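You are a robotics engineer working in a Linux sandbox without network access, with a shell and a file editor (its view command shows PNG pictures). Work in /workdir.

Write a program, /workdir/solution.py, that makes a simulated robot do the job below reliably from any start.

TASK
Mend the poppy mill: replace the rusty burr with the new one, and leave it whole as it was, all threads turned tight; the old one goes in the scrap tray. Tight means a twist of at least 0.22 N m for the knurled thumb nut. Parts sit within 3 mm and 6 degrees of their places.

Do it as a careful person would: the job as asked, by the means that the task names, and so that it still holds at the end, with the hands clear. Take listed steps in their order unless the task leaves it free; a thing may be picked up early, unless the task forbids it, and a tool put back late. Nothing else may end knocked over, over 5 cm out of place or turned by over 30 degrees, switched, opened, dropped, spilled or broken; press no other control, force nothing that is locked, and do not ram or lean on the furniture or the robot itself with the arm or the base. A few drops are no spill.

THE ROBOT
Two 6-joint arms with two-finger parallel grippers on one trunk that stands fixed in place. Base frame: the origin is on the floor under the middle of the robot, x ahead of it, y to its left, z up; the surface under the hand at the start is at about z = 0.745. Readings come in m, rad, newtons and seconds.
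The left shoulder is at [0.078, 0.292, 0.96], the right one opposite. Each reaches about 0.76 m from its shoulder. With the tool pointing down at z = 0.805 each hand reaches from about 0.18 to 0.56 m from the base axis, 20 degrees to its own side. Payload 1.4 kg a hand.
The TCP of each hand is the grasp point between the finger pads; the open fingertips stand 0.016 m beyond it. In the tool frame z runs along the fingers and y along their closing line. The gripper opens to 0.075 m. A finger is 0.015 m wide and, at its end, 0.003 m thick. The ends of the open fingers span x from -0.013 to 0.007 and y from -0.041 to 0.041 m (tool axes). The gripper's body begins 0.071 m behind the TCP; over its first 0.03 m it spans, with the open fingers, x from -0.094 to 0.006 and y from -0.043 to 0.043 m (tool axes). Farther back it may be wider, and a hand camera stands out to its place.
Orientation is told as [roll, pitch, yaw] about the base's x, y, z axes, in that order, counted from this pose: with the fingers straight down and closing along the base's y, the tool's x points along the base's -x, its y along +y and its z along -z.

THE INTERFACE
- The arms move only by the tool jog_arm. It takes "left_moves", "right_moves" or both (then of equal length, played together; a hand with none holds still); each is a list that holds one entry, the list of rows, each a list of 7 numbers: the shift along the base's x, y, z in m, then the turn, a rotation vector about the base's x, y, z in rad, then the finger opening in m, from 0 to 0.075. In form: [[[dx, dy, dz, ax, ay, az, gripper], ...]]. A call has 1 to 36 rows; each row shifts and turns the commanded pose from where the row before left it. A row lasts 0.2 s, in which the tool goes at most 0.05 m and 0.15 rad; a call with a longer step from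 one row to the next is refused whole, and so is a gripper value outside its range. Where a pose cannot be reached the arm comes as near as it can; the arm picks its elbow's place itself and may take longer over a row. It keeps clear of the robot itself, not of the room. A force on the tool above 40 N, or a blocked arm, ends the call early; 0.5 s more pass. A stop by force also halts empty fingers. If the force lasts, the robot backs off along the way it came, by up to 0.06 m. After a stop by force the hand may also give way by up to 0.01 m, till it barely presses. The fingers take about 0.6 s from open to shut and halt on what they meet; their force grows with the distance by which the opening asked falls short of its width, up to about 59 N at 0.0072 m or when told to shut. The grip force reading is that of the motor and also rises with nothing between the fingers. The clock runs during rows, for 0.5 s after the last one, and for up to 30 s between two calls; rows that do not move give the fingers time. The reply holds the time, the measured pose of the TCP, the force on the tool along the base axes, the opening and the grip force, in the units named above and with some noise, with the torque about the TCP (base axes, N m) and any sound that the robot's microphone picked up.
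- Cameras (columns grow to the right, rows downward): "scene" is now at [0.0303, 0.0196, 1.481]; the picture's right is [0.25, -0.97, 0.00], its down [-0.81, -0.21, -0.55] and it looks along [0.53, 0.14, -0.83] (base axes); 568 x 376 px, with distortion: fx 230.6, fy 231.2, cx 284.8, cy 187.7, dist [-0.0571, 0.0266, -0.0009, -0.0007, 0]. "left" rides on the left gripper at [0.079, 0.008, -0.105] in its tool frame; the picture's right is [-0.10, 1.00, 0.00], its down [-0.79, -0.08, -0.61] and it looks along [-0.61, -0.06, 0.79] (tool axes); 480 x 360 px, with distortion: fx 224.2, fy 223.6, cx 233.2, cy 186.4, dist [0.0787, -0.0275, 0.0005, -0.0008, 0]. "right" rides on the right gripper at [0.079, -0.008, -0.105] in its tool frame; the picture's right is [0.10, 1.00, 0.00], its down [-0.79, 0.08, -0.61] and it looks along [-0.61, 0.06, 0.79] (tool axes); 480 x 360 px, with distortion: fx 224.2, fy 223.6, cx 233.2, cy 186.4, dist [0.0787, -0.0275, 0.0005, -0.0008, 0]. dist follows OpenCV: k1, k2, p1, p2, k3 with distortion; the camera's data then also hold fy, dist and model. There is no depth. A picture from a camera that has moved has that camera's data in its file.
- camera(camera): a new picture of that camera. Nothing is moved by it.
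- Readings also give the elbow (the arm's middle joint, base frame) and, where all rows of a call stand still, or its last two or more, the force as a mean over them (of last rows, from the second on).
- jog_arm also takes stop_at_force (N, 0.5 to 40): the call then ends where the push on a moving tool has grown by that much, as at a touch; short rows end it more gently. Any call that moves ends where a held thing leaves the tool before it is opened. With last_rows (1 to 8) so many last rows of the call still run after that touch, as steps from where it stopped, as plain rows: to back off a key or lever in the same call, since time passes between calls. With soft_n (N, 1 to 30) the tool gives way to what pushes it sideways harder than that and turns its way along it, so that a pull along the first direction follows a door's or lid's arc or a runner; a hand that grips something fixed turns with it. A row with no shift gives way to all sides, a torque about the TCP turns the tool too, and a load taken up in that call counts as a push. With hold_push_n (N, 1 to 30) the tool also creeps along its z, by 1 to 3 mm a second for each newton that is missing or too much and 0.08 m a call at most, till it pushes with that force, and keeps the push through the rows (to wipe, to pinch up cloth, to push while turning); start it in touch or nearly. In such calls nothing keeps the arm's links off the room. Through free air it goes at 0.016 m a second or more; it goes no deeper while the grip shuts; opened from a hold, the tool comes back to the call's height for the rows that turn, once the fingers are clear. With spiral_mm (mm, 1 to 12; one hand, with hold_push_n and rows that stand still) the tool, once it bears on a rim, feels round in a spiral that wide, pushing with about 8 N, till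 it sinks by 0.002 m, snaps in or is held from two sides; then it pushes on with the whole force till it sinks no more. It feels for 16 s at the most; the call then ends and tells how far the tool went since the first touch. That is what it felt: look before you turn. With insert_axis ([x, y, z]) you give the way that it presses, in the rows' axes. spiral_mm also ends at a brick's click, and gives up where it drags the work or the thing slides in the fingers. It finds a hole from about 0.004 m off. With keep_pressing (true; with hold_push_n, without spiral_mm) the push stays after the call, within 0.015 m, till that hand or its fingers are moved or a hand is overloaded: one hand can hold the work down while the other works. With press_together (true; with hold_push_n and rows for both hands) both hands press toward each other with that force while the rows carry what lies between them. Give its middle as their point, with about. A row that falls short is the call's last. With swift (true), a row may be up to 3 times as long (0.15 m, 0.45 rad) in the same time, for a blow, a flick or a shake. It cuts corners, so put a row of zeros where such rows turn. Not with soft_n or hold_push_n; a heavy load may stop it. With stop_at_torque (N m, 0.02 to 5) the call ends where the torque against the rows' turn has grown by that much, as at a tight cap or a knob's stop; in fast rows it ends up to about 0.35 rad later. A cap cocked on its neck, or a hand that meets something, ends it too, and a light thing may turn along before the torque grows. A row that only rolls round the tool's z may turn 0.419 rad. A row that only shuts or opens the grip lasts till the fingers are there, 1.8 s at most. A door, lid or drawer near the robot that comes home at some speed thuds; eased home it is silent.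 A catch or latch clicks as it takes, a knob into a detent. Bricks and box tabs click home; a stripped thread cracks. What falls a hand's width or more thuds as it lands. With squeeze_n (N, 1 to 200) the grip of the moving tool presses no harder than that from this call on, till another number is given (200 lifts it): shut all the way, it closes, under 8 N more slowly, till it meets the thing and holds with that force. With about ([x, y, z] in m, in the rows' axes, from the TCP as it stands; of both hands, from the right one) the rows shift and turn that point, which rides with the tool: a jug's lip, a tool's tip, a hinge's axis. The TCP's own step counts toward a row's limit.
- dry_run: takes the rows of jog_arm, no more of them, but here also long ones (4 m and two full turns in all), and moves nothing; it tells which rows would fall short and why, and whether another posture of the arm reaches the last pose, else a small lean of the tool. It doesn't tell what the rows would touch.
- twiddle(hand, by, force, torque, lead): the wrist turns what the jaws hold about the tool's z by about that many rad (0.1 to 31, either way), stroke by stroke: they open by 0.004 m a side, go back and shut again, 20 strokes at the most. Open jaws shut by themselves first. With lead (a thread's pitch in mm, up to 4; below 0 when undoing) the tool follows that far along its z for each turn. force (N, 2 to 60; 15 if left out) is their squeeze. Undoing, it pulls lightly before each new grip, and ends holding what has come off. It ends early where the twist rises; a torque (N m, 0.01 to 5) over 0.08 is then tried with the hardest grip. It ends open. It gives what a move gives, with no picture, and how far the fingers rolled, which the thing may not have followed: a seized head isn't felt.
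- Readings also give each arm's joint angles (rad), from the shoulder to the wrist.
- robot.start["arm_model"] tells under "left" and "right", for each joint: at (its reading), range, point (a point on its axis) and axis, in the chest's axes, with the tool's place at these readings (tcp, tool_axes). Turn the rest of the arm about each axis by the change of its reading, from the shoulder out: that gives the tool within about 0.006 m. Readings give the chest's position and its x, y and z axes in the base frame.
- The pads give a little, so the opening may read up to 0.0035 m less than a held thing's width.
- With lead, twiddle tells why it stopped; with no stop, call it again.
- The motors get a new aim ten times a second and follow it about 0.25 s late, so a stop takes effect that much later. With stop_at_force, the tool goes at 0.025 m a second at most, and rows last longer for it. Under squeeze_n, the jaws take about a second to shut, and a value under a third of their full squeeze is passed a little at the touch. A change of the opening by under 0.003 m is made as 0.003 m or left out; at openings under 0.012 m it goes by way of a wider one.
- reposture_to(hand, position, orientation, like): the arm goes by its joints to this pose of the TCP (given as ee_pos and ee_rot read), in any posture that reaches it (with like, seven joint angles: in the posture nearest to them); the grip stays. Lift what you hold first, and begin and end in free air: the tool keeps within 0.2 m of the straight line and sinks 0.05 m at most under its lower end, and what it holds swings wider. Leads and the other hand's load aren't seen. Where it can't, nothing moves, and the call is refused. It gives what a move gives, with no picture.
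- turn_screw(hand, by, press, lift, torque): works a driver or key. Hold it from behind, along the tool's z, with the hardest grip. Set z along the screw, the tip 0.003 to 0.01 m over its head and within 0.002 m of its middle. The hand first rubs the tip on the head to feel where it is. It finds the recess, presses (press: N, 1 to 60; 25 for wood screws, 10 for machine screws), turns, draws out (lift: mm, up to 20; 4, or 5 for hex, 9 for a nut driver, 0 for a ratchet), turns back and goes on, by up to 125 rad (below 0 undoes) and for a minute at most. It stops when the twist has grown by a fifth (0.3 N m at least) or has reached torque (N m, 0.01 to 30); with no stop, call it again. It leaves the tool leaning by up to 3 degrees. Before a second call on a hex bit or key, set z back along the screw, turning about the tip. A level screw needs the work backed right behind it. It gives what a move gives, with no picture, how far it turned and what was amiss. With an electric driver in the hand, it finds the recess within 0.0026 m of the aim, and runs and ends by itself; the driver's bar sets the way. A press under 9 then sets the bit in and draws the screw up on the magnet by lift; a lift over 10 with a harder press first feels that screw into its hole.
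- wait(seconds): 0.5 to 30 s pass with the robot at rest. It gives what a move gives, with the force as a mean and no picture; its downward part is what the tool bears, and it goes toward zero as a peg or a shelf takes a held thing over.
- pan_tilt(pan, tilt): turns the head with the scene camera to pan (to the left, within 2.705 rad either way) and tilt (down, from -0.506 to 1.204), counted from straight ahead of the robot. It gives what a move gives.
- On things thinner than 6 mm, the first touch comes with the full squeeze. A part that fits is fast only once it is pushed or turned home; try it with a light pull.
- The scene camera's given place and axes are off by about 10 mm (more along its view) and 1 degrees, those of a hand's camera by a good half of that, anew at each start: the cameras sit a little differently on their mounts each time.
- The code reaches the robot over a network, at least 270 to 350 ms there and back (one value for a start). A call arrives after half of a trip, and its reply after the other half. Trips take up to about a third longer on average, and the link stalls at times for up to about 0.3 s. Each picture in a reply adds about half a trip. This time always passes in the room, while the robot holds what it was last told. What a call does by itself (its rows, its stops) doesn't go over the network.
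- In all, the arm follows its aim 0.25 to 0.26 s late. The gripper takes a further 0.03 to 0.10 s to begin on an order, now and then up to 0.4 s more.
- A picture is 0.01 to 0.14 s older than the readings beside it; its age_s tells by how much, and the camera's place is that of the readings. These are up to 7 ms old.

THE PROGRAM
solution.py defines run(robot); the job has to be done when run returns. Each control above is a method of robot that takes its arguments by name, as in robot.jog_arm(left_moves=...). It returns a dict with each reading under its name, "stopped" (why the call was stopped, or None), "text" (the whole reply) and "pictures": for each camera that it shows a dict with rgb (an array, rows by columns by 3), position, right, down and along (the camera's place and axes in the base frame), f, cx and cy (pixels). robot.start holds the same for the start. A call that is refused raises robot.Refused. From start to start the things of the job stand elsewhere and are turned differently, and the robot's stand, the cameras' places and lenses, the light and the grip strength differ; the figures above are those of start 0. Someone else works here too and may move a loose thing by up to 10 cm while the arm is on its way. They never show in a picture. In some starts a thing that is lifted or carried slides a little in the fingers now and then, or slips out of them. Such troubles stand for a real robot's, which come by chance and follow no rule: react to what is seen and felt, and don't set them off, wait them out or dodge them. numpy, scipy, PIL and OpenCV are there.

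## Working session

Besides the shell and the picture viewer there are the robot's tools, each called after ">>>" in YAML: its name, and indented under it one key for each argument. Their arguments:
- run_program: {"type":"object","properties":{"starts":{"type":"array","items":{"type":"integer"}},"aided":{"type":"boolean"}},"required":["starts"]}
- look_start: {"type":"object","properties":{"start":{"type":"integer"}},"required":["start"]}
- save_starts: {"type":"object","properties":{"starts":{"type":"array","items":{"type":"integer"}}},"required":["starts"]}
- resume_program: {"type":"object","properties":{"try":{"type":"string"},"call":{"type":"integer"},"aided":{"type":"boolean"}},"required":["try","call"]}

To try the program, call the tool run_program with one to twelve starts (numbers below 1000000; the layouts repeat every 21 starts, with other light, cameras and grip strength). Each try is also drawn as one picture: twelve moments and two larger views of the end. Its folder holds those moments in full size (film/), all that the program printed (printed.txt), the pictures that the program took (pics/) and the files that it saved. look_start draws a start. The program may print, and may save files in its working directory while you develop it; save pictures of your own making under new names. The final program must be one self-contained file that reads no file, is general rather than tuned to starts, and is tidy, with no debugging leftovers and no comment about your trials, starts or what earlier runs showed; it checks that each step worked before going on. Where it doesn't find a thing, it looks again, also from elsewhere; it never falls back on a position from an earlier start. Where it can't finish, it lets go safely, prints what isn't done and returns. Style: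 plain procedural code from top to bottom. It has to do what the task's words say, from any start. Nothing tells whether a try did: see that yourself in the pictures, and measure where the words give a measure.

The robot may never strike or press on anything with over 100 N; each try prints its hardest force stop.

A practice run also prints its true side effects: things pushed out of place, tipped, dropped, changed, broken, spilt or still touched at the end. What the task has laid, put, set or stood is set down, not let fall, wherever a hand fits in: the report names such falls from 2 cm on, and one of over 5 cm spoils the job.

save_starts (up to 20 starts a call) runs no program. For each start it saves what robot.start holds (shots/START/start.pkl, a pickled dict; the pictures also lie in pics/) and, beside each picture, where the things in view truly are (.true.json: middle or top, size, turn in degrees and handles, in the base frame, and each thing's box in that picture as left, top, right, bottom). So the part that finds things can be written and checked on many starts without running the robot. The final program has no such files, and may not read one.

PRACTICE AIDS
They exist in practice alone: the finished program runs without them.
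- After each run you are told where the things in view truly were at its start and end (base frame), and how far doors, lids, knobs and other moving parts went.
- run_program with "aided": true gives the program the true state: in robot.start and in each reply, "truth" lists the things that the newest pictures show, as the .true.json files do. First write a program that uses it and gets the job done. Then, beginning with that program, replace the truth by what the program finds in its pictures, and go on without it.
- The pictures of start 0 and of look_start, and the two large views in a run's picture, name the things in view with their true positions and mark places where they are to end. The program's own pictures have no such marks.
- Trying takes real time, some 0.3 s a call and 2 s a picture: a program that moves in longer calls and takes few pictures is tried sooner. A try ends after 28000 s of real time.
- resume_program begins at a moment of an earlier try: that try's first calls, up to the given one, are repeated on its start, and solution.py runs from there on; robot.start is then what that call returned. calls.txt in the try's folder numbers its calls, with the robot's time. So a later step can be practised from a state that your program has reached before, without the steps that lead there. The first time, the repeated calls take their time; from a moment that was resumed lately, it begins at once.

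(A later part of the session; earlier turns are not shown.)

```bash
cd /workdir; python -c "import dev;open('solution.py','w').write(dev.source())"; cp solution.py versions/v4a.py; cat t_132.py; cat exp_132.py; cat exp_hop.py; cat go.sh; cat dev.py; cat hooks.py
```

```text
import dev,pickle,hooks,numpy as np,sys,os,shutil
from t_120 import picture,pose_from,Fake
class Off:
    """offline walk through the pictures of a run that has no record"""
    def __init__(s,run,start,draw='d'):
        s.run=run; s.sol=sol=dev.load(); s.start=pickle.load(open(f'shots/{start}/start.pkl','rb'))
        class R: pass
        r=s.r=R(); r.start=s.start; r.n=0; r.t=0; r.reply={}; r.seen={}; r.truth={}; r.Refused=dev.Refused
        shutil.rmtree(draw,ignore_errors=True); os.makedirs(draw)
        sol.set_up(r); hooks.install(sol,r,sys.stdout,draw); s.W=sol.world; s.fake=s.W.robot=Fake(r); s.fake.Refused=dev.Refused
    def at(s,n,width=.075,name='left'):
        s.r.n=n; s.fake.pic=picture(s.run,n,name)
        if name!='scene':
            arm=getattr(s.W,name); arm.width=width; pose_from(s.sol,arm,s.fake.pic,s.start)
    def survey(s,head,pics):
        sol,W=s.sol,s.W; s.at(head,name='scene'); view=sol.look_from_head()
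        for t in (W.foot,W.new,W.tray):
            t.p=np.array([.45,.05,.006*(t is W.new)]); _,t.p,t.R=sol.sweep(view,t,(.21,.48))
        W.foot.R=np.eye(3); W.new.doubt=W.tray.doubt=.015; sol.move_mill(W.foot.p); W.board=W.new.p; views=[]
        for k,n in enumerate(pics):
            s.at(n)
            if not k: sol.calibrate_camera(W.left); continue
            v=sol.look(W.left); sol.sight(W.left,v,W.foot); views.append(v)
        sol.find_crank(views); W.crank_yaw=sol.yaw_of(W.hopper.R)
    def hold(s,part,lean=-20):
        sol,arm=s.sol,s.W.left; part.R=sol.turn(sol.yaw_of(arm.R)*sol.UP); arm.hold_R=sol.attitude(0,lean*sol.DEG).T; arm.hold_p=-part.grip*arm.hold_R[:,2]
        arm.part,arm.hold_share,arm.checked_at,part.place,part.holder=part,0.,None,'hand',arm; arm.load=part.weight; sol.set_joints(arm,arm.q)
if __name__=='__main__':
    o=Off('054_start132',132); sol,W=o.sol,o.W; o.survey(5,[7,9,11,14,17,19]); 
    for n in (22,): o.at(n); sol.check_mill(W.left)
    W.stack.pop(); W.cap.place='gone'; W.new.place='gone'
    for n in (40,428): o.at(n); sol.check_mill(W.left)
    o.at(535,.0165); o.hold(W.cap)
    for n in (535,539,545,553,561):
        o.at(n,.0165); sol.check_mill(W.left)
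    W.left.part=None; W.left.load=0; W.cap.place='gone'
    for n,reach in ((587,.02),(589,.12),(591,.12),(593,.2)):
        o.at(n); sol.sight(W.left,sol.look(W.left),W.foot,reach)
    o=Off('054_start132',132); sol,W=o.sol,o.W; o.survey(5,[7,9,11,14,17,19]); W.stack.pop(); W.cap.place='gone'; W.new.place='gone'
    for n in (40,428): o.at(n); sol.check_mill(W.left)
    o.at(535,.0165); o.hold(W.cap); sol.check_mill(W.left); sol.sight_held=lambda a,v:True
    for n in (539,545,553,561): o.at(n,.0165); sol.check_mill(W.left)
    pickle.dump({k:v for k,v in vars(W).items() if k!='robot'},open('st132.pkl','wb'))
import numpy as np, pickle, dev
def prepare(sol,r):
    W=sol.world; st=pickle.load(open('/workdir/st132.pkl','rb')); vars(W).update(st); W.robot=r
    sol.read(r.start); arm=W.left; arm.opening=0.; arm.load=0.; W.right.command=W.right.q; arm.command=sol.aim_for(arm,arm.q,8); W.cap_fast=False; W.body_margin=0.
    return W,arm
def tell(sol,r,tag):
    W=sol.world; last=r.last; r.spying=True; r.spy(); t=r.truth
    print(tag,'model',(W.cap.p-W.foot.p)*1000,'true cap',t['axle cap']['centre'],t['axle cap']['tilt'],'mill',t['poppy mill foot']['centre'],t['poppy mill foot']['tilt'],'F',last['left_wrist_force'],last.get('heard'),'w',last['left_width'],'rot',last['left_ee_rot'],W.cap_fast)
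def main(sol,r):
    W,arm=prepare(sol,r); tell(sol,r,'start')
    for push in (16,24,30):
        sol.rock(arm,push); tell(sol,r,push)
import numpy as np
def state(r,sol):
    r.spying=True; r.spy(); t=r.truth; m=np.r_[t['poppy mill foot']['centre'][:2],.745]
    return ' '.join(f"{k[-6:]} {((np.array(t[k]['centre'])-m)*1000).round()} yaw {t[k]['yaw']:.0f} tilt {t[k]['tilt']}" if k in r.seen else k+' unseen' for k in('brass hopper','mill crank'))
def drop(sol,r,h):
    W=sol.world; arm=W.left; part=W.hopper
    yaw=sol.grip_on_mill(part); sol.loosen(part)
    sol.go(arm,*sol.held_pose(arm,W.foot.p+(part.seat+h)*sol.UP,yaw),step=.015,push=-2,free=False); z=part.p[2]-part.seat
    arm.part=None; arm.load=0.; part.place='lost'; sol.set_fingers(arm,.075)
    print('dropped from %.0f:'%(z*1000),state(r,sol))
    return r.truth['mill crank']['centre'][2]<.8695 and abs(r.truth['brass hopper']['centre'][2]-.837)<.002
def heights(*hs):
    def main(sol,r):
        W=sol.world; part=W.hopper; print(state(r,sol))
        for h in hs:
            if not drop(sol,r,h): break
            part.place='mill'; part.p=W.foot.p+part.seat*sol.UP; part.R=sol.turn(sol.yaw_of(part.R)*sol.UP); W.stack.append(part)
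        sol.find_mill()
    return main
#!/bin/bash
# go.sh 'arguments of dev.run'
printf "import sys\nsys.path.insert(0,'/workdir')\nimport dev\n$2\ndef run(robot):\n    dev.run(robot,$1)\n" > /workdir/solution.py
"""development harness: builds sol.py, records, keeps checkpoints, replays and logs"""
import sys,os,pickle,importlib.util,traceback,time,glob
import numpy as np, cv2
from scipy.spatial.transform import Rotation as Rot
np.set_printoptions(precision=1,suppress=True,linewidth=220)
def source(): return ''.join(open(f).read() for f in sorted(glob.glob('/workdir/src/*.py')))
def load(text=None):
    path='/tmp/sol_%d.py'%os.getpid()
    open(path,'w').write(text or source())
    spec=importlib.util.spec_from_file_location('sol',path); m=importlib.util.module_from_spec(spec); spec.loader.exec_module(m); return m
class End(BaseException): pass
class Refused(Exception): pass
def folder(run): return sorted(glob.glob(f"/workdir/runs/{run}*"),key=len)[0]
def records(folder):
    out=[]
    with open(folder+'/rec.pkl','rb') as f:
        while True:
            try: out.append(pickle.load(f))
            except Exception: return out
def pack(r):
    r=dict(r); r['pictures']={k:{**p,'rgb':cv2.imencode('.png',p['rgb'],[cv2.IMWRITE_PNG_COMPRESSION,1])[1]} for k,p in r.get('pictures',{}).items()}; return r
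def unpack(r):
    r=dict(r); r['pictures']={k:{**p,'rgb':cv2.imdecode(p['rgb'],1)} for k,p in r.get('pictures',{}).items()}; return r
class Robot:
    """live, or replaying a record whose first entry is call n0"""
    def __init__(s,live=None,old=None,n0=0,save=None):
        s.live=live; s.old=old; s.n=s.n0=n0; s.f=open(save,'wb') if save else None
        s.Refused=live.Refused if live else Refused; s.truth={}; s.seen={}; s.t=0; s.last=None; s.log=print
        s.start=unpack(old[0][2]) if old else live.start; s.put('start',{'n0':n0},s.start)
    def put(s,k,kw,r):
        if s.f: pickle.dump((k,kw,pack(r)),s.f); s.f.flush()
        s.t=r.get('time_s',s.t); s.reply=r
        if 'left_width' in r: s.last=r
        if r.get('pictures'):
            s.seen={t['name']:t for t in r.get('truth',[]) if 'centre' in t}; s.truth.update(s.seen)
    def spy(s):
        if s.live and s.spying: r=s.live.camera(camera='scene'); s.n+=1; s.put('spy',{},r); return True
    spying=False
    def __getattr__(s,k):
        def call(**kw):
            if s.live: r=getattr(s.live,k)(**kw)
            else:
                while s.n+1-s.n0<len(s.old) and s.old[s.n+1-s.n0][0]=='spy': s.n+=1
                if s.n+1-s.n0>=len(s.old): raise End('end of record')
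                k0,kw0,r=s.old[s.n+1-s.n0]
                if k0!=k or any((h+'_moves' in kw)!=(h+'_moves' in kw0) for h in('left','right')): raise End(f'replay diverges at {s.n+1}: {k0} vs {k}')
                r=unpack(r)
            s.n+=1; s.put(k,kw,r)
            x=' | '.join(l for l in r.get('text','').split('\n') if l and not l.startswith(('time_s','left_','right_','chest','head pan','left j','right j','stops so')))
            if k=='jog_arm' and (r['stopped'] or x): s.log('  !!',x[:260])
            return r
        return call
def save_state(sol,r,index,path):
    w={k:v for k,v in vars(sol.world).items() if k!='robot'}; pickle.dump(dict(world=w,index=index,n=r.n,truth=r.truth),open(path,'wb'))
STATE=('p','R','place','left_at')
def load_state(sol,r,path):
    """the saved state, with the constants of the present code"""
    st=pickle.load(open(path,'rb')); W=sol.world; start=pickle.load(open('/workdir/shots/0/start.pkl','rb'))
    class R0: pass
    R0.start=start; sol.set_up(R0); fresh=dict(vars(W)); vars(W).update(st['world']); W.robot=r; r.truth={**st['truth'],**r.truth}
    for k,v in fresh.items():
        if hasattr(v,'bands'):
            old=getattr(W,k); vars(old).update({a:b for a,b in vars(v).items() if a not in STATE and (a in CONST or a not in vars(old))})
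        elif hasattr(v,'side'):
            old=getattr(W,k); vars(old).update({a:b for a,b in vars(v).items() if a not in vars(old) or a in('low','high')})
    if 'doubt' not in vars(pickle.load(open(path,'rb'))['world']['old']):
        for t in W.things:
            if t.place=='table' and t is not W.foot: t.doubt=.015 if t in(W.new,W.tray) else .003; t.p=np.r_[t.p[:2],.006*(t is W.new)]
    W.body_margin=0.
    if not hasattr(W,'cap_fast'): W.cap_fast=W.cap.place=='mill'
    return st['index']
CONST=('bands','hue','seat','grip','width','bore','marks','power','weight','extras')
def play(sol,r,f,state=None,main=None,keep=True,until=None,draw=None,data=None,stop=None):
    import hooks
    first=load_state(sol,r,state) if state else 0
    hooks.install(sol,r,f,draw,stop,data); plan,attempt=sol.plan,sol.attempt; count=[first]
    def counted(step,parts):
        if keep: save_state(sol,r,count[0],f'state_{r.n}.pkl')
        if until is not None and count[0]>=until: raise End(f'before step {until}')
        r.log('=== step',count[0]); count[0]+=1; return attempt(step,parts)
    sol.attempt=counted; sol.plan=lambda:plan()[first:]
    if state: sol.set_up=lambda robot:None
    try: (main or (lambda sol,r:sol.run(r)))(sol,r)
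    except End as e: print('End',e); print('End',e,file=f)
    except Exception as e: traceback.print_exc(file=f,limit=-3); print('EXC',repr(e)[:200])
    f.flush()
def run(robot,resume=None,main=None,patch=None,spy=False,**options):
    text=source(); open('sol.py','w').write(text); sol=load(text); t=time.time()
    r=Robot(robot,None,resume[1] if resume else 0,'rec.pkl')
    r.spying=spy
    if patch: patch(sol,r)
    play(sol,r,open('log.txt','w'),resume and f'{folder(resume[0])}/state_{resume[1]}.pkl',main,**options)
    print('calls',r.n,'t',r.t,'real',round(time.time()-t))
import numpy as np, cv2, os, re
from dev import End
TRUE={'rusty burr':'rusty burr','new burr':'new burr','runner':'dark runner','hopper':'brass hopper','collar':'thrust collar','nut':'knurled thumb nut','cap':'axle cap','mill':'poppy mill foot','scrap tray':'scrap tray'}
HALF={'rusty burr':6,'new burr':6,'runner':10,'hopper':23.5,'collar':6,'nut':7,'cap':8,'mill':76,'scrap tray':11}
def install(sol,r,f,draw=None,stop=None,data=None):
    sol.print=lambda *a:(print(r.n,*a),print(r.n,'PRINT',*a,file=f,flush=True))
    W=sol.world; depth=[0]
    def log(*a): print(re.sub(r'(?<=\[) +| +(?=\])','',re.sub(' +',' ',' '.join(map(str,[r.n,round(r.t),*a])))),file=f,flush=True)
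    r.log=log; sol.log=log
    def name(x):
        if hasattr(x,'name'): return x.name
        if isinstance(x,np.ndarray) and x.shape==(3,): return str((x*1000).round())
        if isinstance(x,(float,np.floating)): return '%.3f'%x
        return str(x) if isinstance(x,(int,str)) else ''
    def vs(thing):
        if thing is None or thing.p is None or W.foot.p is None: return ''
        c=(thing.p+thing.R[:,2]*HALF[thing.name]/1000-W.foot.p)*1000; s=f'{thing.name} {c} yaw={np.degrees(sol.yaw_of(thing.R)):.1f}'+(f' tilt={np.degrees(thing.R[:2,2])}' if thing.place=='hand' else '')
        t=r.seen.get(TRUE[thing.name]); m=r.truth.get('poppy mill foot')
        if t and m and r.reply.get('pictures'): s+=f" ERR={c-(np.array(t['centre'])-np.r_[m['centre'][:2],.745])*1000} true {t['yaw']:.0f},{t['tilt']}"
        return s
    def armst(a): return f'p={(a.p-(W.foot.p if W.foot.p is not None else 0))*1000} yaw={np.degrees(sol.yaw_of(a.R)):.0f} w={a.width*1000:.1f}'
    def wrap(n,after=None,enter=False):
        if not hasattr(sol,n): return
        fn=getattr(sol,n)
        def g(*a,**k):
            if enter: log('>',n,*[name(x) for x in a]); depth[0]+=1
            if stop and stop==(n,*[name(x) for x in a][:len(stop)-1]): raise End('stop at %s'%(stop,))
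            try: out=fn(*a,**k)
            except Exception as e:
                if enter: log('EXC',repr(e))
                raise
            finally: depth[0]-=enter
            if after: after(out,*a,**k)
            return out
        setattr(sol,n,g)
    last={}
    def on_refine(out,view,edges_at,doubt,change,windows): last.update(view=view,edges=edges_at(out[0]),out=out,doubt=doubt)
    def pic(tag,extra=None):
        if draw and 'view' in last:
            v,e=last['view'],last['edges']; im=v.rgb[:,:,::-1].copy(); im[v.mask>0]=im[v.mask>0]*.8+[40,0,0]
            im=cv2.resize(np.clip(im,0,255).astype(np.uint8),None,fx=3,fy=3,interpolation=cv2.INTER_CUBIC)
            uv=e.uv if extra is None else extra
            for u,w in uv:
                if abs(u)<2000 and abs(w)<2000: cv2.circle(im,(int((u+.5)*24-4),int((w+.5)*24-4)),8,(0,255,255) if extra is None else (255,0,255),-1,cv2.LINE_AA,3)
            c=np.clip((np.percentile(uv,5,0)+np.percentile(uv,95,0))*1.5,0,[1440,1080]) if len(uv) else [720,540]; h=int(np.clip(np.ptp(uv,axis=0).max()*1.5+40,120,540)) if len(uv) else 540
            if im.shape[1]==1440:
                x0=int(np.clip(c[0]-h,0,1440-2*h)); y0=int(np.clip(c[1]-h,0,1080-2*h)); im=cv2.resize(cv2.rotate(im[y0:y0+2*h,x0:x0+2*h],cv2.ROTATE_180),(480,480),interpolation=cv2.INTER_AREA if h>240 else cv2.INTER_CUBIC)
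            cv2.imwrite(f'{draw}/{r.n:03d}_{tag}.png',im)
    def res():
        if 'out' not in last: return ''
        c,d,s=last['out']; return f"share={s:.2f} n={len(last['edges'].uv)} d={c[:3]*1000}{np.degrees(c[3:])}"
    def keep(kind,thing,view,arm=None):
        if data is not None and 'view' in last: data.append(dict(kind=kind,n=r.n,view=last['view'],thing=sol.SimpleNamespace(**vars(thing)),mill=W.foot.p,truth=dict(r.seen),arm=arm and sol.SimpleNamespace(**vars(arm)),out=last['out'],doubt=last['doubt']))
    def on_sight(out,arm,view,thing,reach=0):
        mill=thing is W.foot
        log('mill' if mill else 'table',out,res(),last.get('sweep',''),'|',vs(arm.part if mill else thing)); pic('mill' if mill else 'table')
        if out: keep('mill' if mill else 'table',sol.mill_shape() if mill else thing,view,arm)
        last.clear()
    def on_held(out,arm,view):
        log('held',out,res(),'hold',arm.hold_p*1000,'lean %.1f'%np.degrees(sol.held_lean(arm))); pic('held')
        if out: keep('held',arm.part,view,arm)
        last.clear()
    def on_table(out,view,thing,*a):
        log('table',out,res(),last.get('sweep',''),vs(thing)); pic('table')
        if out: keep('table',thing,view)
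        last.clear()
    def on_yaw(out,view,thing,span):
        log('yaw',out,vs(thing)); last.update(view=view,edges=None); pic('yaw_'+thing.name[:3],sol.pixels(view,thing.p+thing.marks[0]@thing.R.T)); last.clear()
    def on_sweep(out,view,thing,reach):
        last['sweep']='sweep=%.2f'%out[0]
        if view.mask.shape[1]!=480:
            t=r.truth.get(TRUE[thing.name]); log('head',thing.name,'%.2f'%out[0],out[1]*1000,t and (out[1][:2]-t['centre'][:2])*1000)
    def on_cam(out,arm): log('camera',out,res(),arm.camera_p*1000); pic('fingers'); last.clear()
    wrap('refine',on_refine); wrap('sweep',on_sweep); wrap('sight',on_sight); wrap('sight_held',on_held); wrap('sight_on_table',on_table); wrap('measure_yaw',on_yaw); wrap('calibrate_camera',on_cam)
    def on_drive(out,arm,path,push=0,**k):
        p=sol.true_pose(arm,path[-1])[0]; log('drive'+(f' push {push}' if push else ''),armst(arm),'miss',(arm.p-p)*1000,'' if not arm.part else f'z={arm.part.p[2]*1000:.1f}',f'F={r.last[arm.name+"_wrist_force"][2]}' if push else '')
    wrap('drive',on_drive); wrap('nudge',lambda o,arm,p,*a,**k:log('nudge miss',(arm.p-p)*1000)); wrap('set_fingers',lambda o,arm,g:log('fingers',g,armst(arm)))
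    def on_press(out,arm,push):
        if r.spy(): log('spy',vs(arm.part),'mill yaw',r.truth['poppy mill foot']['yaw'])
    wrap('press',on_press)
    wrap('creep',lambda o,arm,c,w:log('creep',(c*1000).round(),armst(arm)))
    wrap('try_on_pins',lambda o,seat,yaw:log('pins: %.1f over seat'%((o-seat)*1000)))
    wrap("find_on_axle",lambda o,view,part:log("on axle",part.place,vs(part))); wrap("felt_on_axle",lambda o,part:log("felt",o)); wrap("carry_over_axle",lambda o,y:log("carried",vs(W.left.part)))
    wrap('sight_tipped',lambda o,view,part,reach:(log('tipped',o,'tilt %.0f'%np.degrees(np.arccos(np.clip(part.R[2,2],-1,1))),vs(part)),last.clear()))
    def on_bore(o,view,part):
        m,q=(np.median(sol.sample(view.logs,sol.pixels(view,part.p+sol.circle(12)*rad+.0155*sol.UP))) for rad in(.002,.0063)); log('bore',o,'%.2f (%.2f)'%(m-q,q),vs(part))
    wrap('shows_bore',on_bore)
    wrap('grasp',lambda o,arm,part:log('grasp',o,'w=%.1f'%(arm.width*1000)))
    wrap('twist',lambda o,arm:log('twist %.2f'%o,'Tz',r.last['left_ft_torque'][2]))
    for n in('survey','calibrate','pull_off','park','set_down','unscrew','scrap_rusty_burr','pick_up','put_on','fetch','thread_on','slide_home','screw_down','find_on_table','find_from_head','recover','finish','take_off','find_mill','find_fallen','find_on_axle','tumble','stand_up','stand_hopper_up','grip_on_mill','loosen','try_on_pins','empty_hand','let_go','reach_down','rock'): wrap(n,enter=True)
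```

```bash
cd /workdir; grep -l "hopper slipped" runs/*/printed.txt; echo; grep -h "slipped" runs/0{3,4,5}*/printed.txt | sed 's/^[0-9]* //' | sort | uniq -c; sed -n 120,140p runs/054_start128/calls.txt | cut -c1-200; cat ed.py; grep -n "0\.0)" src/*.py | grep -n "set_fingers"; grep -n "opening" mock.py
```

```text
runs/033_start3/printed.txt
runs/033_start7/printed.txt
runs/034_start2/printed.txt
runs/037_start3/printed.txt
runs/054_start128/printed.txt

      1 Trouble: the cap slipped out of the fingers.
      4 Trouble: the collar slipped out of the fingers.
      5 Trouble: the hopper slipped out of the fingers.
      8 Trouble: the new burr slipped out of the fingers.
     10 Trouble: the nut slipped out of the fingers.
     10 Trouble: the runner slipped out of the fingers.
      5 Trouble: the rusty burr slipped out of the fingers.
120 249.3 s jog_arm
121 249.6 s camera
122 252.9 s jog_arm
123 254.5 s jog_arm
124 255.8 s jog_arm
125 256.8 s jog_arm
126 258.3 s jog_arm
127 259.8 s jog_arm
128 260.1 s camera
129 266.0 s jog_arm
130 266.3 s camera
131 268.3 s jog_arm
132 269.8 s jog_arm
133 271.6 s jog_arm
134 274.5 s jog_arm
135 276.0 s jog_arm
136 279.5 s jog_arm
137 284.9 s jog_arm
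138 285.9 s jog_arm
139 287.1 s jog_arm
140 292.6 s jog_arm
import glob
def rep(old,new,count=1):
    hits=[f for f in sorted(glob.glob('/workdir/src/*.py')) if old in open(f).read()]
    n=sum(open(f).read().count(old) for f in hits)
    assert n==count or (count==0 and n),(n,old[:70])
    for f in hits:
        s=open(f).read().replace(old,new); open(f,'w').write(s)
def func(name,new):
    import re
    for f in sorted(glob.glob('/workdir/src/*.py')):
        s=open(f).read(); m=re.search(r'^def '+name+r'\(.*?(?=^\S|\Z)',s.replace('\n','\n'),re.S|re.M)
        if m:
            a=m.start(); m2=re.search(r'^\S',s[a+1:],re.M); k=s.index('\n',a); m2=re.search(r'^\S',s[k:],re.M); b=k+m2.start() if m2 else len(s)
            open(f,'w').write(s[:a]+(new.strip('\n')+('\n\n\n' if m2 else '\n') if new.strip() else '')+s[b:]); return
    raise KeyError(name)
8:src/d_steps.py:80:    set_fingers(arm, 0.0)
9:src/d_steps.py:97:    set_fingers(arm, 0.0)
10:src/d_steps.py:298:    set_fingers(arm, 0.0)
40:            sol.set_joints(arm,q); arm.width=arm.part.width if arm.part else (arm.opening or arm.width)
44:        n[0]+=1.8; arm.opening=min(g,.075); arm.width=arm.opening
```

```bash
cd /workdir; for r in 033_start3 033_start7 034_start2 037_start3; do echo "== $r"; grep -B1 -A6 "hopper slipped" runs/$r/printed.txt | cut -c1-150; grep -B6 -A3 -m1 "hopper slipped" runs/$r/log.txt | cut -c1-170; done; cat mock.py
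```

```text
== 033_start3
121 Trouble: the hopper slipped out of the fingers.
494 The mill is mended and the rusty burr is in the scrap tray.
calls 494 t 874.8 real 1933
113 238 mill True share=0.88 n=215 d=[2.1 -1.3 -0.5][-0.2 -0. -0.2] sweep=0.76 | 
114 241 drive p=[1. -0.8 101.2] yaw=-113 w=74.4 miss [1. -0.8 2.2] 
118 245 nudge miss [0.3 -0. -0.5]
119 247 fingers 0.0 p=[0.1 0.3 98.2] yaw=-113 w=54.6
120 249 drive push -4 p=[-0.8 0.8 110.7] yaw=-113 w=54.6 miss [1.2 0.3 8.] z=80.5 F=-8.5
121 251 !! stopped in row 7 (left hand): the held thing left the tool; the commanded pose is now the measured one
121 251 EXC Trouble('the hopper slipped out of the fingers')
121 251 EXC Trouble('the hopper slipped out of the fingers')
121 PRINT Trouble: the hopper slipped out of the fingers.
121 251 > recover
== 033_start7
125 Trouble: the collar slipped out of the fingers.
141 Trouble: the hopper slipped out of the fingers.
227 Trouble: the right arm was stopped.
241 Trouble: the rusty burr cannot be found.
257 Trouble: the right camera does not make out the rusty burr.
273 Trouble: the right camera does not make out the rusty burr.
273 Not done: putting the rusty burr in the scrap tray, putting on the new burr, putting on the runner, putting on the hopper, putting on the collar, 
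calls 277 t 530.4 real 987
136 287 mill True share=0.88 n=215 d=[0.9 -1.8 0.3][-0.3 0. -0.4] sweep=0.74 | 
137 289 drive p=[0.5 0.7 100.7] yaw=-99 w=75.0 miss [0.5 0.7 1.7] 
138 290 nudge miss [-0. 0.8 0.1]
139 292 fingers 0.0 p=[0.6 0.6 99.5] yaw=-99 w=54.6
140 294 drive push -4 p=[0.4 1.9 110.8] yaw=-99 w=54.6 miss [1.5 0.6 6.3] z=79.3 F=-6.5
141 297 !! stopped in row 7 (left hand): the held thing left the tool; the commanded pose is now the measured one
141 297 EXC Trouble('the hopper slipped out of the fingers')
141 297 EXC Trouble('the hopper slipped out of the fingers')
141 PRINT Trouble: the hopper slipped out of the fingers.
141 297 > recover
== 034_start2
116 Trouble: the hopper slipped out of the fingers.
124 Trouble: the left arm was stopped.
132 Trouble: the left arm was stopped.
140 Trouble: the left arm was stopped.
148 Trouble: the left arm was stopped.
156 Trouble: the left arm was stopped.
156 Not done: taking off the hopper, taking off the runner, taking off the rusty burr, putting the rusty burr in the scrap tray, putting on the new bu
113 238 nudge miss [0.4 -0.1 -0.1]
114 240 fingers 0.0 p=[0.3 0.4 93.1] yaw=-74 w=54.1
114 240 grasp True w=54.1
114 240 > loosen hopper
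115 242 drive push -4 p=[-0.5 2.1 104.1] yaw=-74 w=54.1 miss [0.6 1.2 4.8] z=79.0 F=-6.7
116 244 !! stopped in row 6 (left hand): the held thing left the tool; the commanded pose is now the measured one
116 244 EXC Trouble('the hopper slipped out of the fingers')
116 244 EXC Trouble('the hopper slipped out of the fingers')
116 PRINT Trouble: the hopper slipped out of the fingers.
116 244 > recover
== 037_start3
285 Trouble: the hopper slipped out of the fingers.
301 Trouble: the left arm was stopped.
311 Trouble: the left arm was stopped.
679 The mill is mended and the rusty burr is in the scrap tray.
calls 679 t 1144.6 real 2807
281 504 creep [0. 10. 0. 0. 0. 0.] p=[-207.2 97.5 24.3] yaw=37 w=75.0
282 506 fingers 0.0 p=[-207.8 97.4 24.3] yaw=37 w=54.2
282 506 grasp True w=54.2
283 507 drive p=[-208.2 96.9 41.1] yaw=37 w=54.2 miss [0.7 -0.4 2.6] z=16.7 
283 507 > thread_on hopper -1.970
284 509 !! stopped in row 5 (left hand): the held thing left the tool; the commanded pose is now the measured one
285 511 EXC Trouble('the hopper slipped out of the fingers')
285 511 EXC Trouble('the hopper slipped out of the fingers')
285 PRINT Trouble: the hopper slipped out of the fingers.
285 511 > recover
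"""kinematic mock: planning over layouts"""
import os,sys,dev,pickle,numpy as np,time,traceback
from lay import LAY
from types import SimpleNamespace as NS
def layout(k,rng,jitter):
    T=LAY[k]; g=lambda n,d:(np.array(T[n]['centre'][:2]),np.radians(T[n]['yaw'])) if n in T else (np.array(d),0.)
    L=dict(foot=g('poppy mill foot',0),new=g('new burr',[.53,.35]),tray=g('scrap tray',[.57,-.09]))
    return {n:(p+rng.uniform(-jitter,jitter,2),y+rng.uniform(-jitter,jitter)*10) for n,(p,y) in L.items()}
def mock(k,seed,jitter=.01,verbose=False):
    sol=dev.load(); W=sol.world; rng=np.random.default_rng(seed*100+k); L=layout(k,rng,jitter); out=[]; n=[0]; step=['']; UP=sol.UP
    class R: start=pickle.load(open(f'/workdir/shots/{k}/start.pkl','rb')); Refused=dev.Refused
    sol.set_up(R); bias=np.r_[rng.normal(0,.012,2)+[.015,.01],0]; true={}
    def note(*a):
        s=step[0]+': '+' '.join(map(str,a))
        if not out or out[-1].split('@')[0]!=s.split('@')[0]: out.append(s)
    def check(arm,p,Rr):
        hand=p+np.r_[sol.BODY,sol.both_fingers(sol.subdivide(np.r_[sol.FINGER,sol.FINGER_ROOT],3)[0],arm.width)]@Rr.T
        pts=hand
        if arm.part: pts=np.r_[hand,p+(arm.hold_p+np.concatenate([sol.cone_points(m,b) for m,b in sol.cones(arm.part)])@arm.hold_R.T)@Rr.T]
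        real=hand-bias
        if (real[real[:,2]<.115,0]<.148).any(): note('stand','@',(p*1000).round())
        if hand[:,2].min()<.0005: note('table','@',(hand[:,2].min()*1000).round(1))
        if W.board is None: return
        for t in W.things:
            if t.place!='table' or np.linalg.norm((t.p-p)[:2])<(.02 if t is not W.foot else .008): continue
            s=sol.mill_shape() if t is W.foot else t
            cyl=np.array([[*(s.p+s.R@m)[:2],max(b[0],b[2]),s.p[2]+b[3]] for m,b in sol.cones(s)]); c=sol.clearance(pts,cyl)
            if c<.002: note('hits',t.name,'@',round(c*1000),(p*1000).round())
        if W.crank_yaw is not None and W.hopper.place=='mill':
            s=sol.mill_shape(); m,b=s.extras[-1]; c=sol.clearance(hand,np.array([[*(s.p+m)[:2],b[0],b[3]]]))
            if c<.002: note('hits knob','@',round(c*1000))
        other=W.right if arm is W.left else W.left; d=np.linalg.norm(other.p-p)
        if d<.25: note('near other hand','@',round(d*1000))
    def drive(arm,path,push=0,free=True,**o):
        n[0]+=1+len(path)*.2+.1
        if len(path)>35: note('long',len(path))
        for q in path:
            if (q<arm.low-.0).any() or (q>arm.high+.04*(np.arange(6)==2)).any(): note('range','@',q.round(2).tolist())
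            for s in(.5,1): p,Rr,_=sol.true_pose(arm,arm.q+s*(q-arm.q)); check(arm,p,Rr)
            sol.set_joints(arm,q); arm.width=arm.part.width if arm.part else (arm.opening or arm.width)
        arm.load=arm.part.weight if arm.part and push<=0 else 0; sol.set_joints(arm,arm.q); arm.command=arm.q; return np.zeros(6)
    def nudge(arm,p,*a,**k): n[0]+=2.5; sol.set_joints(arm,sol.joints_for(arm,p,arm.R,arm.q)[0])
    def fingers(arm,g):
        n[0]+=1.8; arm.opening=min(g,.075); arm.width=arm.opening
        if not g:
            t=min((t for t in W.things[2:] if t.p is not None),key=lambda t:np.linalg.norm(t.p+t.grip*UP-arm.p)); arm.width=t.width
    def head(things):
        for nme,(p,y) in L.items():
            t=getattr(W,nme); true[t.name]=(np.r_[p,.006*(nme=='new')]+bias,y); t.p=true[t.name][0]+np.r_[rng.normal(0,.006,2),0]*(nme!='foot')
        true['hopper']=(None,L['foot'][1]+rng.uniform(-.05,.05))
        for a in(W.left,W.right): a.errors=a.errors+rng.normal(size=33)*sol.ERROR_SPREAD*.6*(np.arange(33)<18); a.errors[18:21]=bias; a.errors[20]=sol.true_pose(a,a.q)[0][2]*0; sol.set_joints(a,a.q)
    def sight(arm,view,t,reach=0):
        if t is not W.foot: t.p=true[t.name][0]+np.r_[rng.normal(0,.0015,2),0]
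        v=NS(focus=np.array([224,224]),centre=np.array([233,186]),dist=np.zeros(5)); sol.place_view(arm,v); uv=sol.pixels(v,t.p[None]+.01*UP)[0]
        if not(10<uv[0]<470 and 10<uv[1]<350): note('not in view',t.name,'@',uv.round())
        return True
    def yaw(view,t,span):
        if t.name in true and t.place!='hand' and t is not W.foot: t.R=sol.turn((sol.yaw_of(t.R)+sol.wrap(true[t.name][1]+rng.normal(0,.02)-sol.yaw_of(t.R),2*np.pi if t.extras else np.pi))*UP)
        return .5
    release=sol.release
    def rel(arm,place,p):
        t=arm.part; release(arm,place,p); true[t.name]=(p+np.r_[rng.normal(0,.003,2),0],sol.yaw_of(t.R)+rng.normal(0,.02))
        if verbose: print('   ',t.name,place,(p*1000).round(),'yaw',round(np.degrees(sol.yaw_of(arm.R))),'rel',round(np.degrees(sol.wrap(sol.yaw_of(arm.R)-sol.bearing(arm,p)))),'lean',round(np.degrees(np.arcsin(arm.R[:,2]@sol.heading(sol.yaw_of(arm.R))))),np.round(arm.q,2).tolist())
        if place=='table' and step[0].startswith('putting on'): relays.append(t.name[:3])
    def creep(arm,change,way): n[0]+=1.2; drive(arm,[arm.q+change]); return way
    def drop(seat,yaw):
        a=W.left
        for e in(14,-14,0):
            if sol.joints_for(a,*sol.held_pose(a,W.foot.p+(seat+.014)*UP,yaw+e*sol.DEG))[1]>0 or not e: sol.try_on_pins(seat,yaw+e*sol.DEG)
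            else: note('no room for turn',e)
    def look(arm): n[0]+=.6; return NS()
    relays=[]; sol.LOAD_SAG=sol.LOAD_SAG*0
    vars(sol).update(drive=drive,creep=creep,rock=lambda a,p:None,drop_onto_pins=drop,nudge=nudge,set_fingers=fingers,press=lambda a,p:None,find_from_head=head,sight=sight,measure_yaw=yaw,look=look,sight_held=lambda a,v:True,calibrate_camera=lambda a:True,release=rel,masked=lambda v,t:v,send=lambda *a,**k:None,
        twist=lambda a:.5*(W.nut.p[2]<=W.nut.seat+1e-6))
    carry=sol.carry_over_axle; rises=[]
    def carry2(yaw):
        a=W.left
        for rise in (.02,.016,.012,.009,0):
            if min(sol.joints_for(a,*sol.held_pose(a,np.r_[p[:2],sol.AXLE_TOP+rise],yaw))[1] for p in(a.part.p,W.foot.p))>.01: break
        rises.append(round(rise*1000)); carry(yaw)
    sol.carry_over_axle=carry2
    ok=True; t0=time.time(); W.body_margin=0.
    if os.environ.get('FLIP'):
        put=sol.put_on
        def put2(part):
            if part is W.nut:
                a=W.left; yaw,lean=sol.mill_attitude(part); sol.fetch(part,yaw,lean); sol.thread_on(part,yaw); step[0]='flip'; sol.park(part,part.p); sol.tumble(part); sol.gaze(a,part.p*[1,1,0],100*sol.DEG,-22*sol.DEG,.06); part.p,part.R=sol.resting(part,part.p,sol.yaw_of(part.R),np.pi/2); true[part.name]=(part.p,0); sol.tumble(part); step[0]='nut again'
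            put(part)
        sol.put_on=put2
    for f,parts,words in sol.plan():
        step[0]=words
        try: f(*parts)
        except sol.Trouble as e: out.append(f'FAIL {words}: {e} '+' < '.join(x.name for x in traceback.extract_tb(e.__traceback__)[:0:-1])); ok=False; break
    return ok,f'{k}/{seed} mill {(L["foot"][0]*1000).round()} {"ok" if ok else "FAILED"} t={n[0]:.0f} cpu={time.time()-t0:.0f} relays={relays} rises={rises}'+''.join('\n      '+s for s in out)
if __name__=='__main__':
    if sys.argv[1]=='v': print(mock(int(sys.argv[2]),int(sys.argv[3]),verbose=True)[1])
    else:
        from multiprocessing import Pool
        with Pool(2) as P:
            res=P.starmap(mock,[(k,s) for s in range(int(sys.argv[1]),int(sys.argv[2])) for k in range(20)])
        for ok,t in res:
            if '\n' in t or len(sys.argv)>3: print(t)
        print(sum(ok for ok,_ in res),'of',len(res))
```

```bash
cd /workdir; cat > e1.py <<'E'
from ed import *
rep('''def hand_points(opening):''','''def closing_for(part):
    """An opening that gives the full squeeze. On the hopper it stays wider than the loose crank,
    which the fingers would catch and pull off if the hopper slipped."""
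    return part.width - 0.015 if part.extras else 0.0


def hand_points(opening):''')
rep('''    set_fingers(arm, 0.0)
    deep = ''','''    set_fingers(arm, closing_for(part))
    deep = ''')
rep('''    set_fingers(arm, 0.0)
    part, arm.part, arm.load, arm.checked_at''','''    set_fingers(arm, arm.opening)
    part, arm.part, arm.load, arm.checked_at''')
rep('''    arm.opening = 0.0 if arm.part else WIDE_OPEN
''','''    arm.opening = arm.opening if arm.part else WIDE_OPEN
''')
E
python e1.py; sed -i 's/        if not g:$/        if not g or abs(g-.042)<1e-6:/' mock.py; grep -n "arm.opening" src/*.py; ./go.sh "spy=True,until=6"; cat solution.py
```

```text
src/a_base.py:336:        rows += [(step / count).tolist() + [float(arm.opening)]] * count
src/a_base.py:456:    arm.opening = arm.opening if arm.part else WIDE_OPEN
src/a_base.py:516:    arm.opening = min(opening, WIDE_OPEN)
src/d_steps.py:97:    set_fingers(arm, arm.opening)
src/d_steps.py:174:        arm.opening = opening_for(part)
src/d_steps.py:202:        arm.opening = opening_for(part)
src/d_steps.py:308:    arm.opening = 0.062
src/d_steps.py:673:    arm.opening = opening_for(part)
import sys
sys.path.insert(0,'/workdir')
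import dev

def run(robot):
    dev.run(robot,spy=True,until=6)
```

>>> run_program:
  starts: [128,3,7,2]
  aided: true

```text
start 128: the program ran to its end; ended at 281 s after 143 calls; force stops 0; side effects: none; picture: runs/060_start128/film.png
truly, at the start (base frame, m): poppy mill foot middle [0.309, 0.133, 0.821], turned -77.0 degrees; new burr middle [0.524, 0.298, 0.757], turned -91.0 degrees; dark runner middle [0.309, 0.132, 0.809], turned -77.0 degrees; brass hopper middle [0.309, 0.132, 0.837], turned -77.0 degrees; mill crank middle [0.317, 0.1, 0.868], turned -77.0 degrees; thrust collar middle [0.309, 0.132, 0.867], turned -77.0 degrees; knurled thumb nut middle [0.309, 0.133, 0.88], turned -77.0 degrees; axle cap middle [0.309, 0.133, 0.896], turned -77.0 degrees; rusty burr middle [0.309, 0.132, 0.793], turned -77.0 degrees; scrap top [0.498, -0.144, 0.749], turned -95.0 degrees; serviette middle [0.544, -0.413, 0.766], its own corners [[0.512, -0.391, 0.746], [0.521, -0.497, 0.746], [0.634, -0.413, 0.757], [0.534, -0.316, 0.746]], 22% lying open; scrap tray middle [0.498, -0.144, 0.756], turned -95.0 degrees; spares board middle [0.524, 0.298, 0.75], turned -91.0 degrees
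truly, at the end (base frame, m): poppy mill foot middle [0.309, 0.133, 0.821], turned -77.0 degrees; dark runner middle [0.401, 0.022, 0.755], turned -83.0 degrees; thrust collar middle [0.364, 0.246, 0.751], turned -54.0 degrees; knurled thumb nut middle [0.304, 0.342, 0.752], turned 50.0 degrees; axle cap middle [0.302, 0.263, 0.753], turned -51.0 degrees; rusty burr middle [0.309, 0.132, 0.793], turned -77.0 degrees; scrap top [0.498, -0.144, 0.749], turned -95.0 degrees; scrap tray middle [0.498, -0.144, 0.756], turned -95.0 degrees; spares board middle [0.524, 0.298, 0.75], turned -91.0 degrees; mill leaflet middle [0.739, 0.117, 0.878], turned -102.0 degrees; serviette middle [0.544, -0.413, 0.766], its own corners [[0.512, -0.391, 0.746], [0.521, -0.497, 0.746], [0.634, -0.413, 0.757], [0.534, -0.316, 0.746]], 22% lying open
End before step 6
calls 143 t 279.9 real 531

start 3: the program ran to its end; ended at 423 s after 200 calls; force stops 0; side effects: none; picture: runs/060_start3/film.png
truly, at the start (base frame, m): poppy mill foot middle [0.486, 0.23, 0.821], turned -114.0 degrees; new burr middle [0.553, 0.46, 0.757], turned 147.0 degrees; dark runner middle [0.486, 0.23, 0.809], turned -114.0 degrees; brass hopper middle [0.486, 0.23, 0.837], turned -114.0 degrees; mill crank middle [0.473, 0.199, 0.868], turned -114.0 degrees; thrust collar middle [0.486, 0.23, 0.867], turned -114.0 degrees; knurled thumb nut middle [0.486, 0.23, 0.88], turned -114.0 degrees; axle cap middle [0.486, 0.23, 0.896], turned -114.0 degrees; rusty burr middle [0.486, 0.23, 0.793], turned -114.0 degrees; scrap top [0.496, -0.053, 0.749], turned -81.0 degrees; serviette middle [0.544, -0.313, 0.766], its own corners [[0.512, -0.291, 0.746], [0.521, -0.397,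 0.746], [0.634, -0.313, 0.757], [0.534, -0.216, 0.746]], 22% lying open; scrap tray middle [0.496, -0.053, 0.756], turned -81.0 degrees; spares board middle [0.528, 0.442, 0.75], turned -105.0 degrees
truly, at the end (base frame, m): poppy mill foot middle [0.486, 0.23, 0.821], turned -114.0 degrees; new burr middle [0.553, 0.46, 0.757], turned 147.0 degrees; dark runner middle [0.304, 0.33, 0.755], turned -101.0 degrees; brass hopper middle [0.304, 0.33, 0.783], turned -99.0 degrees; mill crank middle [0.299, 0.296, 0.814], turned -99.0 degrees; thrust collar middle [0.382, 0.306, 0.751], turned -105.0 degrees; knurled thumb nut middle [0.31, 0.213, 0.752], turned -22.0 degrees; axle cap middle [0.339, 0.168, 0.753], turned -99.0 degrees; rusty burr middle [0.486, 0.23, 0.793], turned -114.0 degrees; scrap top [0.496, -0.053, 0.749], turned -81.0 degrees; spares board middle [0.528, 0.442, 0.75], turned -105.0 degrees; serviette middle [0.544, -0.313, 0.766], its own corners [[0.512, -0.291, 0.746], [0.521, -0.397, 0.746], [0.634, -0.313, 0.757], [0.534, -0.216, 0.746]], 22% lying open
92 Trouble: the nut slipped out of the fingers.
132 Trouble: the hopper slipped out of the fingers.
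175 Trouble: the runner cannot be found.
End before step 6
calls 200 t 422.7 real 719

start 7: the program ran to its end; ended at 295 s after 150 calls; force stops 0; side effects: none; picture: runs/060_start7/film.png
truly, at the start (base frame, m): poppy mill foot middle [0.38, 0.061, 0.821], turned -102.0 degrees; new burr middle [0.552, 0.265, 0.757], turned 34.0 degrees; dark runner middle [0.38, 0.061, 0.809], turned -102.0 degrees; brass hopper middle [0.38, 0.061, 0.837], turned -102.0 degrees; mill crank middle [0.373, 0.029, 0.868], turned -102.0 degrees; thrust collar middle [0.38, 0.061, 0.867], turned -102.0 degrees; knurled thumb nut middle [0.38, 0.061, 0.88], turned -102.0 degrees; axle cap middle [0.38, 0.061, 0.896], turned -102.0 degrees; rusty burr middle [0.38, 0.061, 0.793], turned -102.0 degrees; scrap top [0.545, -0.127, 0.749], turned -98.0 degrees; spares board middle [0.528, 0.271, 0.75], turned -113.0 degrees; scrap tray middle [0.545, -0.127, 0.756], turned -98.0 degrees
truly, at the end (base frame, m): poppy mill foot middle [0.38, 0.061, 0.821], turned -102.0 degrees; new burr middle [0.552, 0.265, 0.757], turned 34.0 degrees; dark runner middle [0.296, 0.368, 0.755], turned -46.0 degrees; brass hopper middle [0.353, 0.289, 0.769], turned 2.0 degrees; mill crank middle [0.387, 0.291, 0.8], turned 2.0 degrees; thrust collar middle [0.275, 0.255, 0.751], turned -72.0 degrees; knurled thumb nut middle [0.316, 0.196, 0.752], turned -2.0 degrees; axle cap middle [0.27, 0.136, 0.753], turned -131.0 degrees; rusty burr middle [0.38, 0.061, 0.793], turned -102.0 degrees; scrap top [0.545, -0.127, 0.749], turned -98.0 degrees; spares board middle [0.528, 0.271, 0.75], turned -113.0 degrees; serviette middle [0.544, -0.413, 0.766], its own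 corners [[0.512, -0.391, 0.746], [0.52, -0.498, 0.746], [0.634, -0.413, 0.757], [0.534, -0.316, 0.746]], 22% lying open; blue shorts middle [0.589, 0.625, 0.78], its own corners (two of the hem, then the upper outer ends) [[0.548, 0.633, 0.746], [0.56, 0.534, 0.746], [0.671, 0.524, 0.75], [0.702, 0.653, 0.748]], the middle of its top edge [0.618, 0.561, 0.746], 18% lying open
End before step 6
calls 150 t 294.0 real 560

start 2: the program ran to its end; ended at 278 s after 141 calls; force stops 0; side effects: none; picture: runs/060_start2/film.png
truly, at the start (base frame, m): poppy mill foot middle [0.309, 0.133, 0.821], turned -77.0 degrees; new burr middle [0.524, 0.298, 0.757], turned -91.0 degrees; dark runner middle [0.309, 0.132, 0.809], turned -77.0 degrees; brass hopper middle [0.309, 0.132, 0.837], turned -77.0 degrees; mill crank middle [0.317, 0.1, 0.868], turned -77.0 degrees; knurled thumb nut middle [0.309, 0.133, 0.88], turned -77.0 degrees; axle cap middle [0.309, 0.133, 0.896], turned -77.0 degrees; rusty burr middle [0.309, 0.132, 0.793], turned -77.0 degrees; scrap top [0.498, -0.144, 0.749], turned -95.0 degrees; serviette middle [0.544, -0.413, 0.766], its own corners [[0.512, -0.391, 0.746], [0.521, -0.497, 0.746], [0.634, -0.413, 0.757], [0.534, -0.316, 0.746]], 22% lying open; scrap tray middle [0.498, -0.144, 0.756], turned -95.0 degrees; spares board middle [0.524, 0.298, 0.75], turned -91.0 degrees
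truly, at the end (base frame, m): poppy mill foot middle [0.309, 0.132, 0.821], turned -77.0 degrees; dark runner middle [0.384, -0.026, 0.755], turned -90.0 degrees; thrust collar middle [0.357, 0.278, 0.751], turned -49.0 degrees; knurled thumb nut middle [0.296, 0.332, 0.752], turned 49.0 degrees; axle cap middle [0.294, 0.256, 0.753], turned -54.0 degrees; rusty burr middle [0.309, 0.132, 0.793], turned -77.0 degrees; scrap top [0.498, -0.144, 0.749], turned -95.0 degrees; scrap tray middle [0.498, -0.144, 0.756], turned -95.0 degrees; serviette middle [0.544, -0.413, 0.766], its own corners [[0.512, -0.391, 0.746], [0.521, -0.497, 0.746], [0.634, -0.413, 0.757], [0.534, -0.316, 0.746]], 22% lying open; mill leaflet middle [0.739, 0.117, 0.878], turned -102.0 degrees
End before step 6
calls 141 t 277.3 real 511
```

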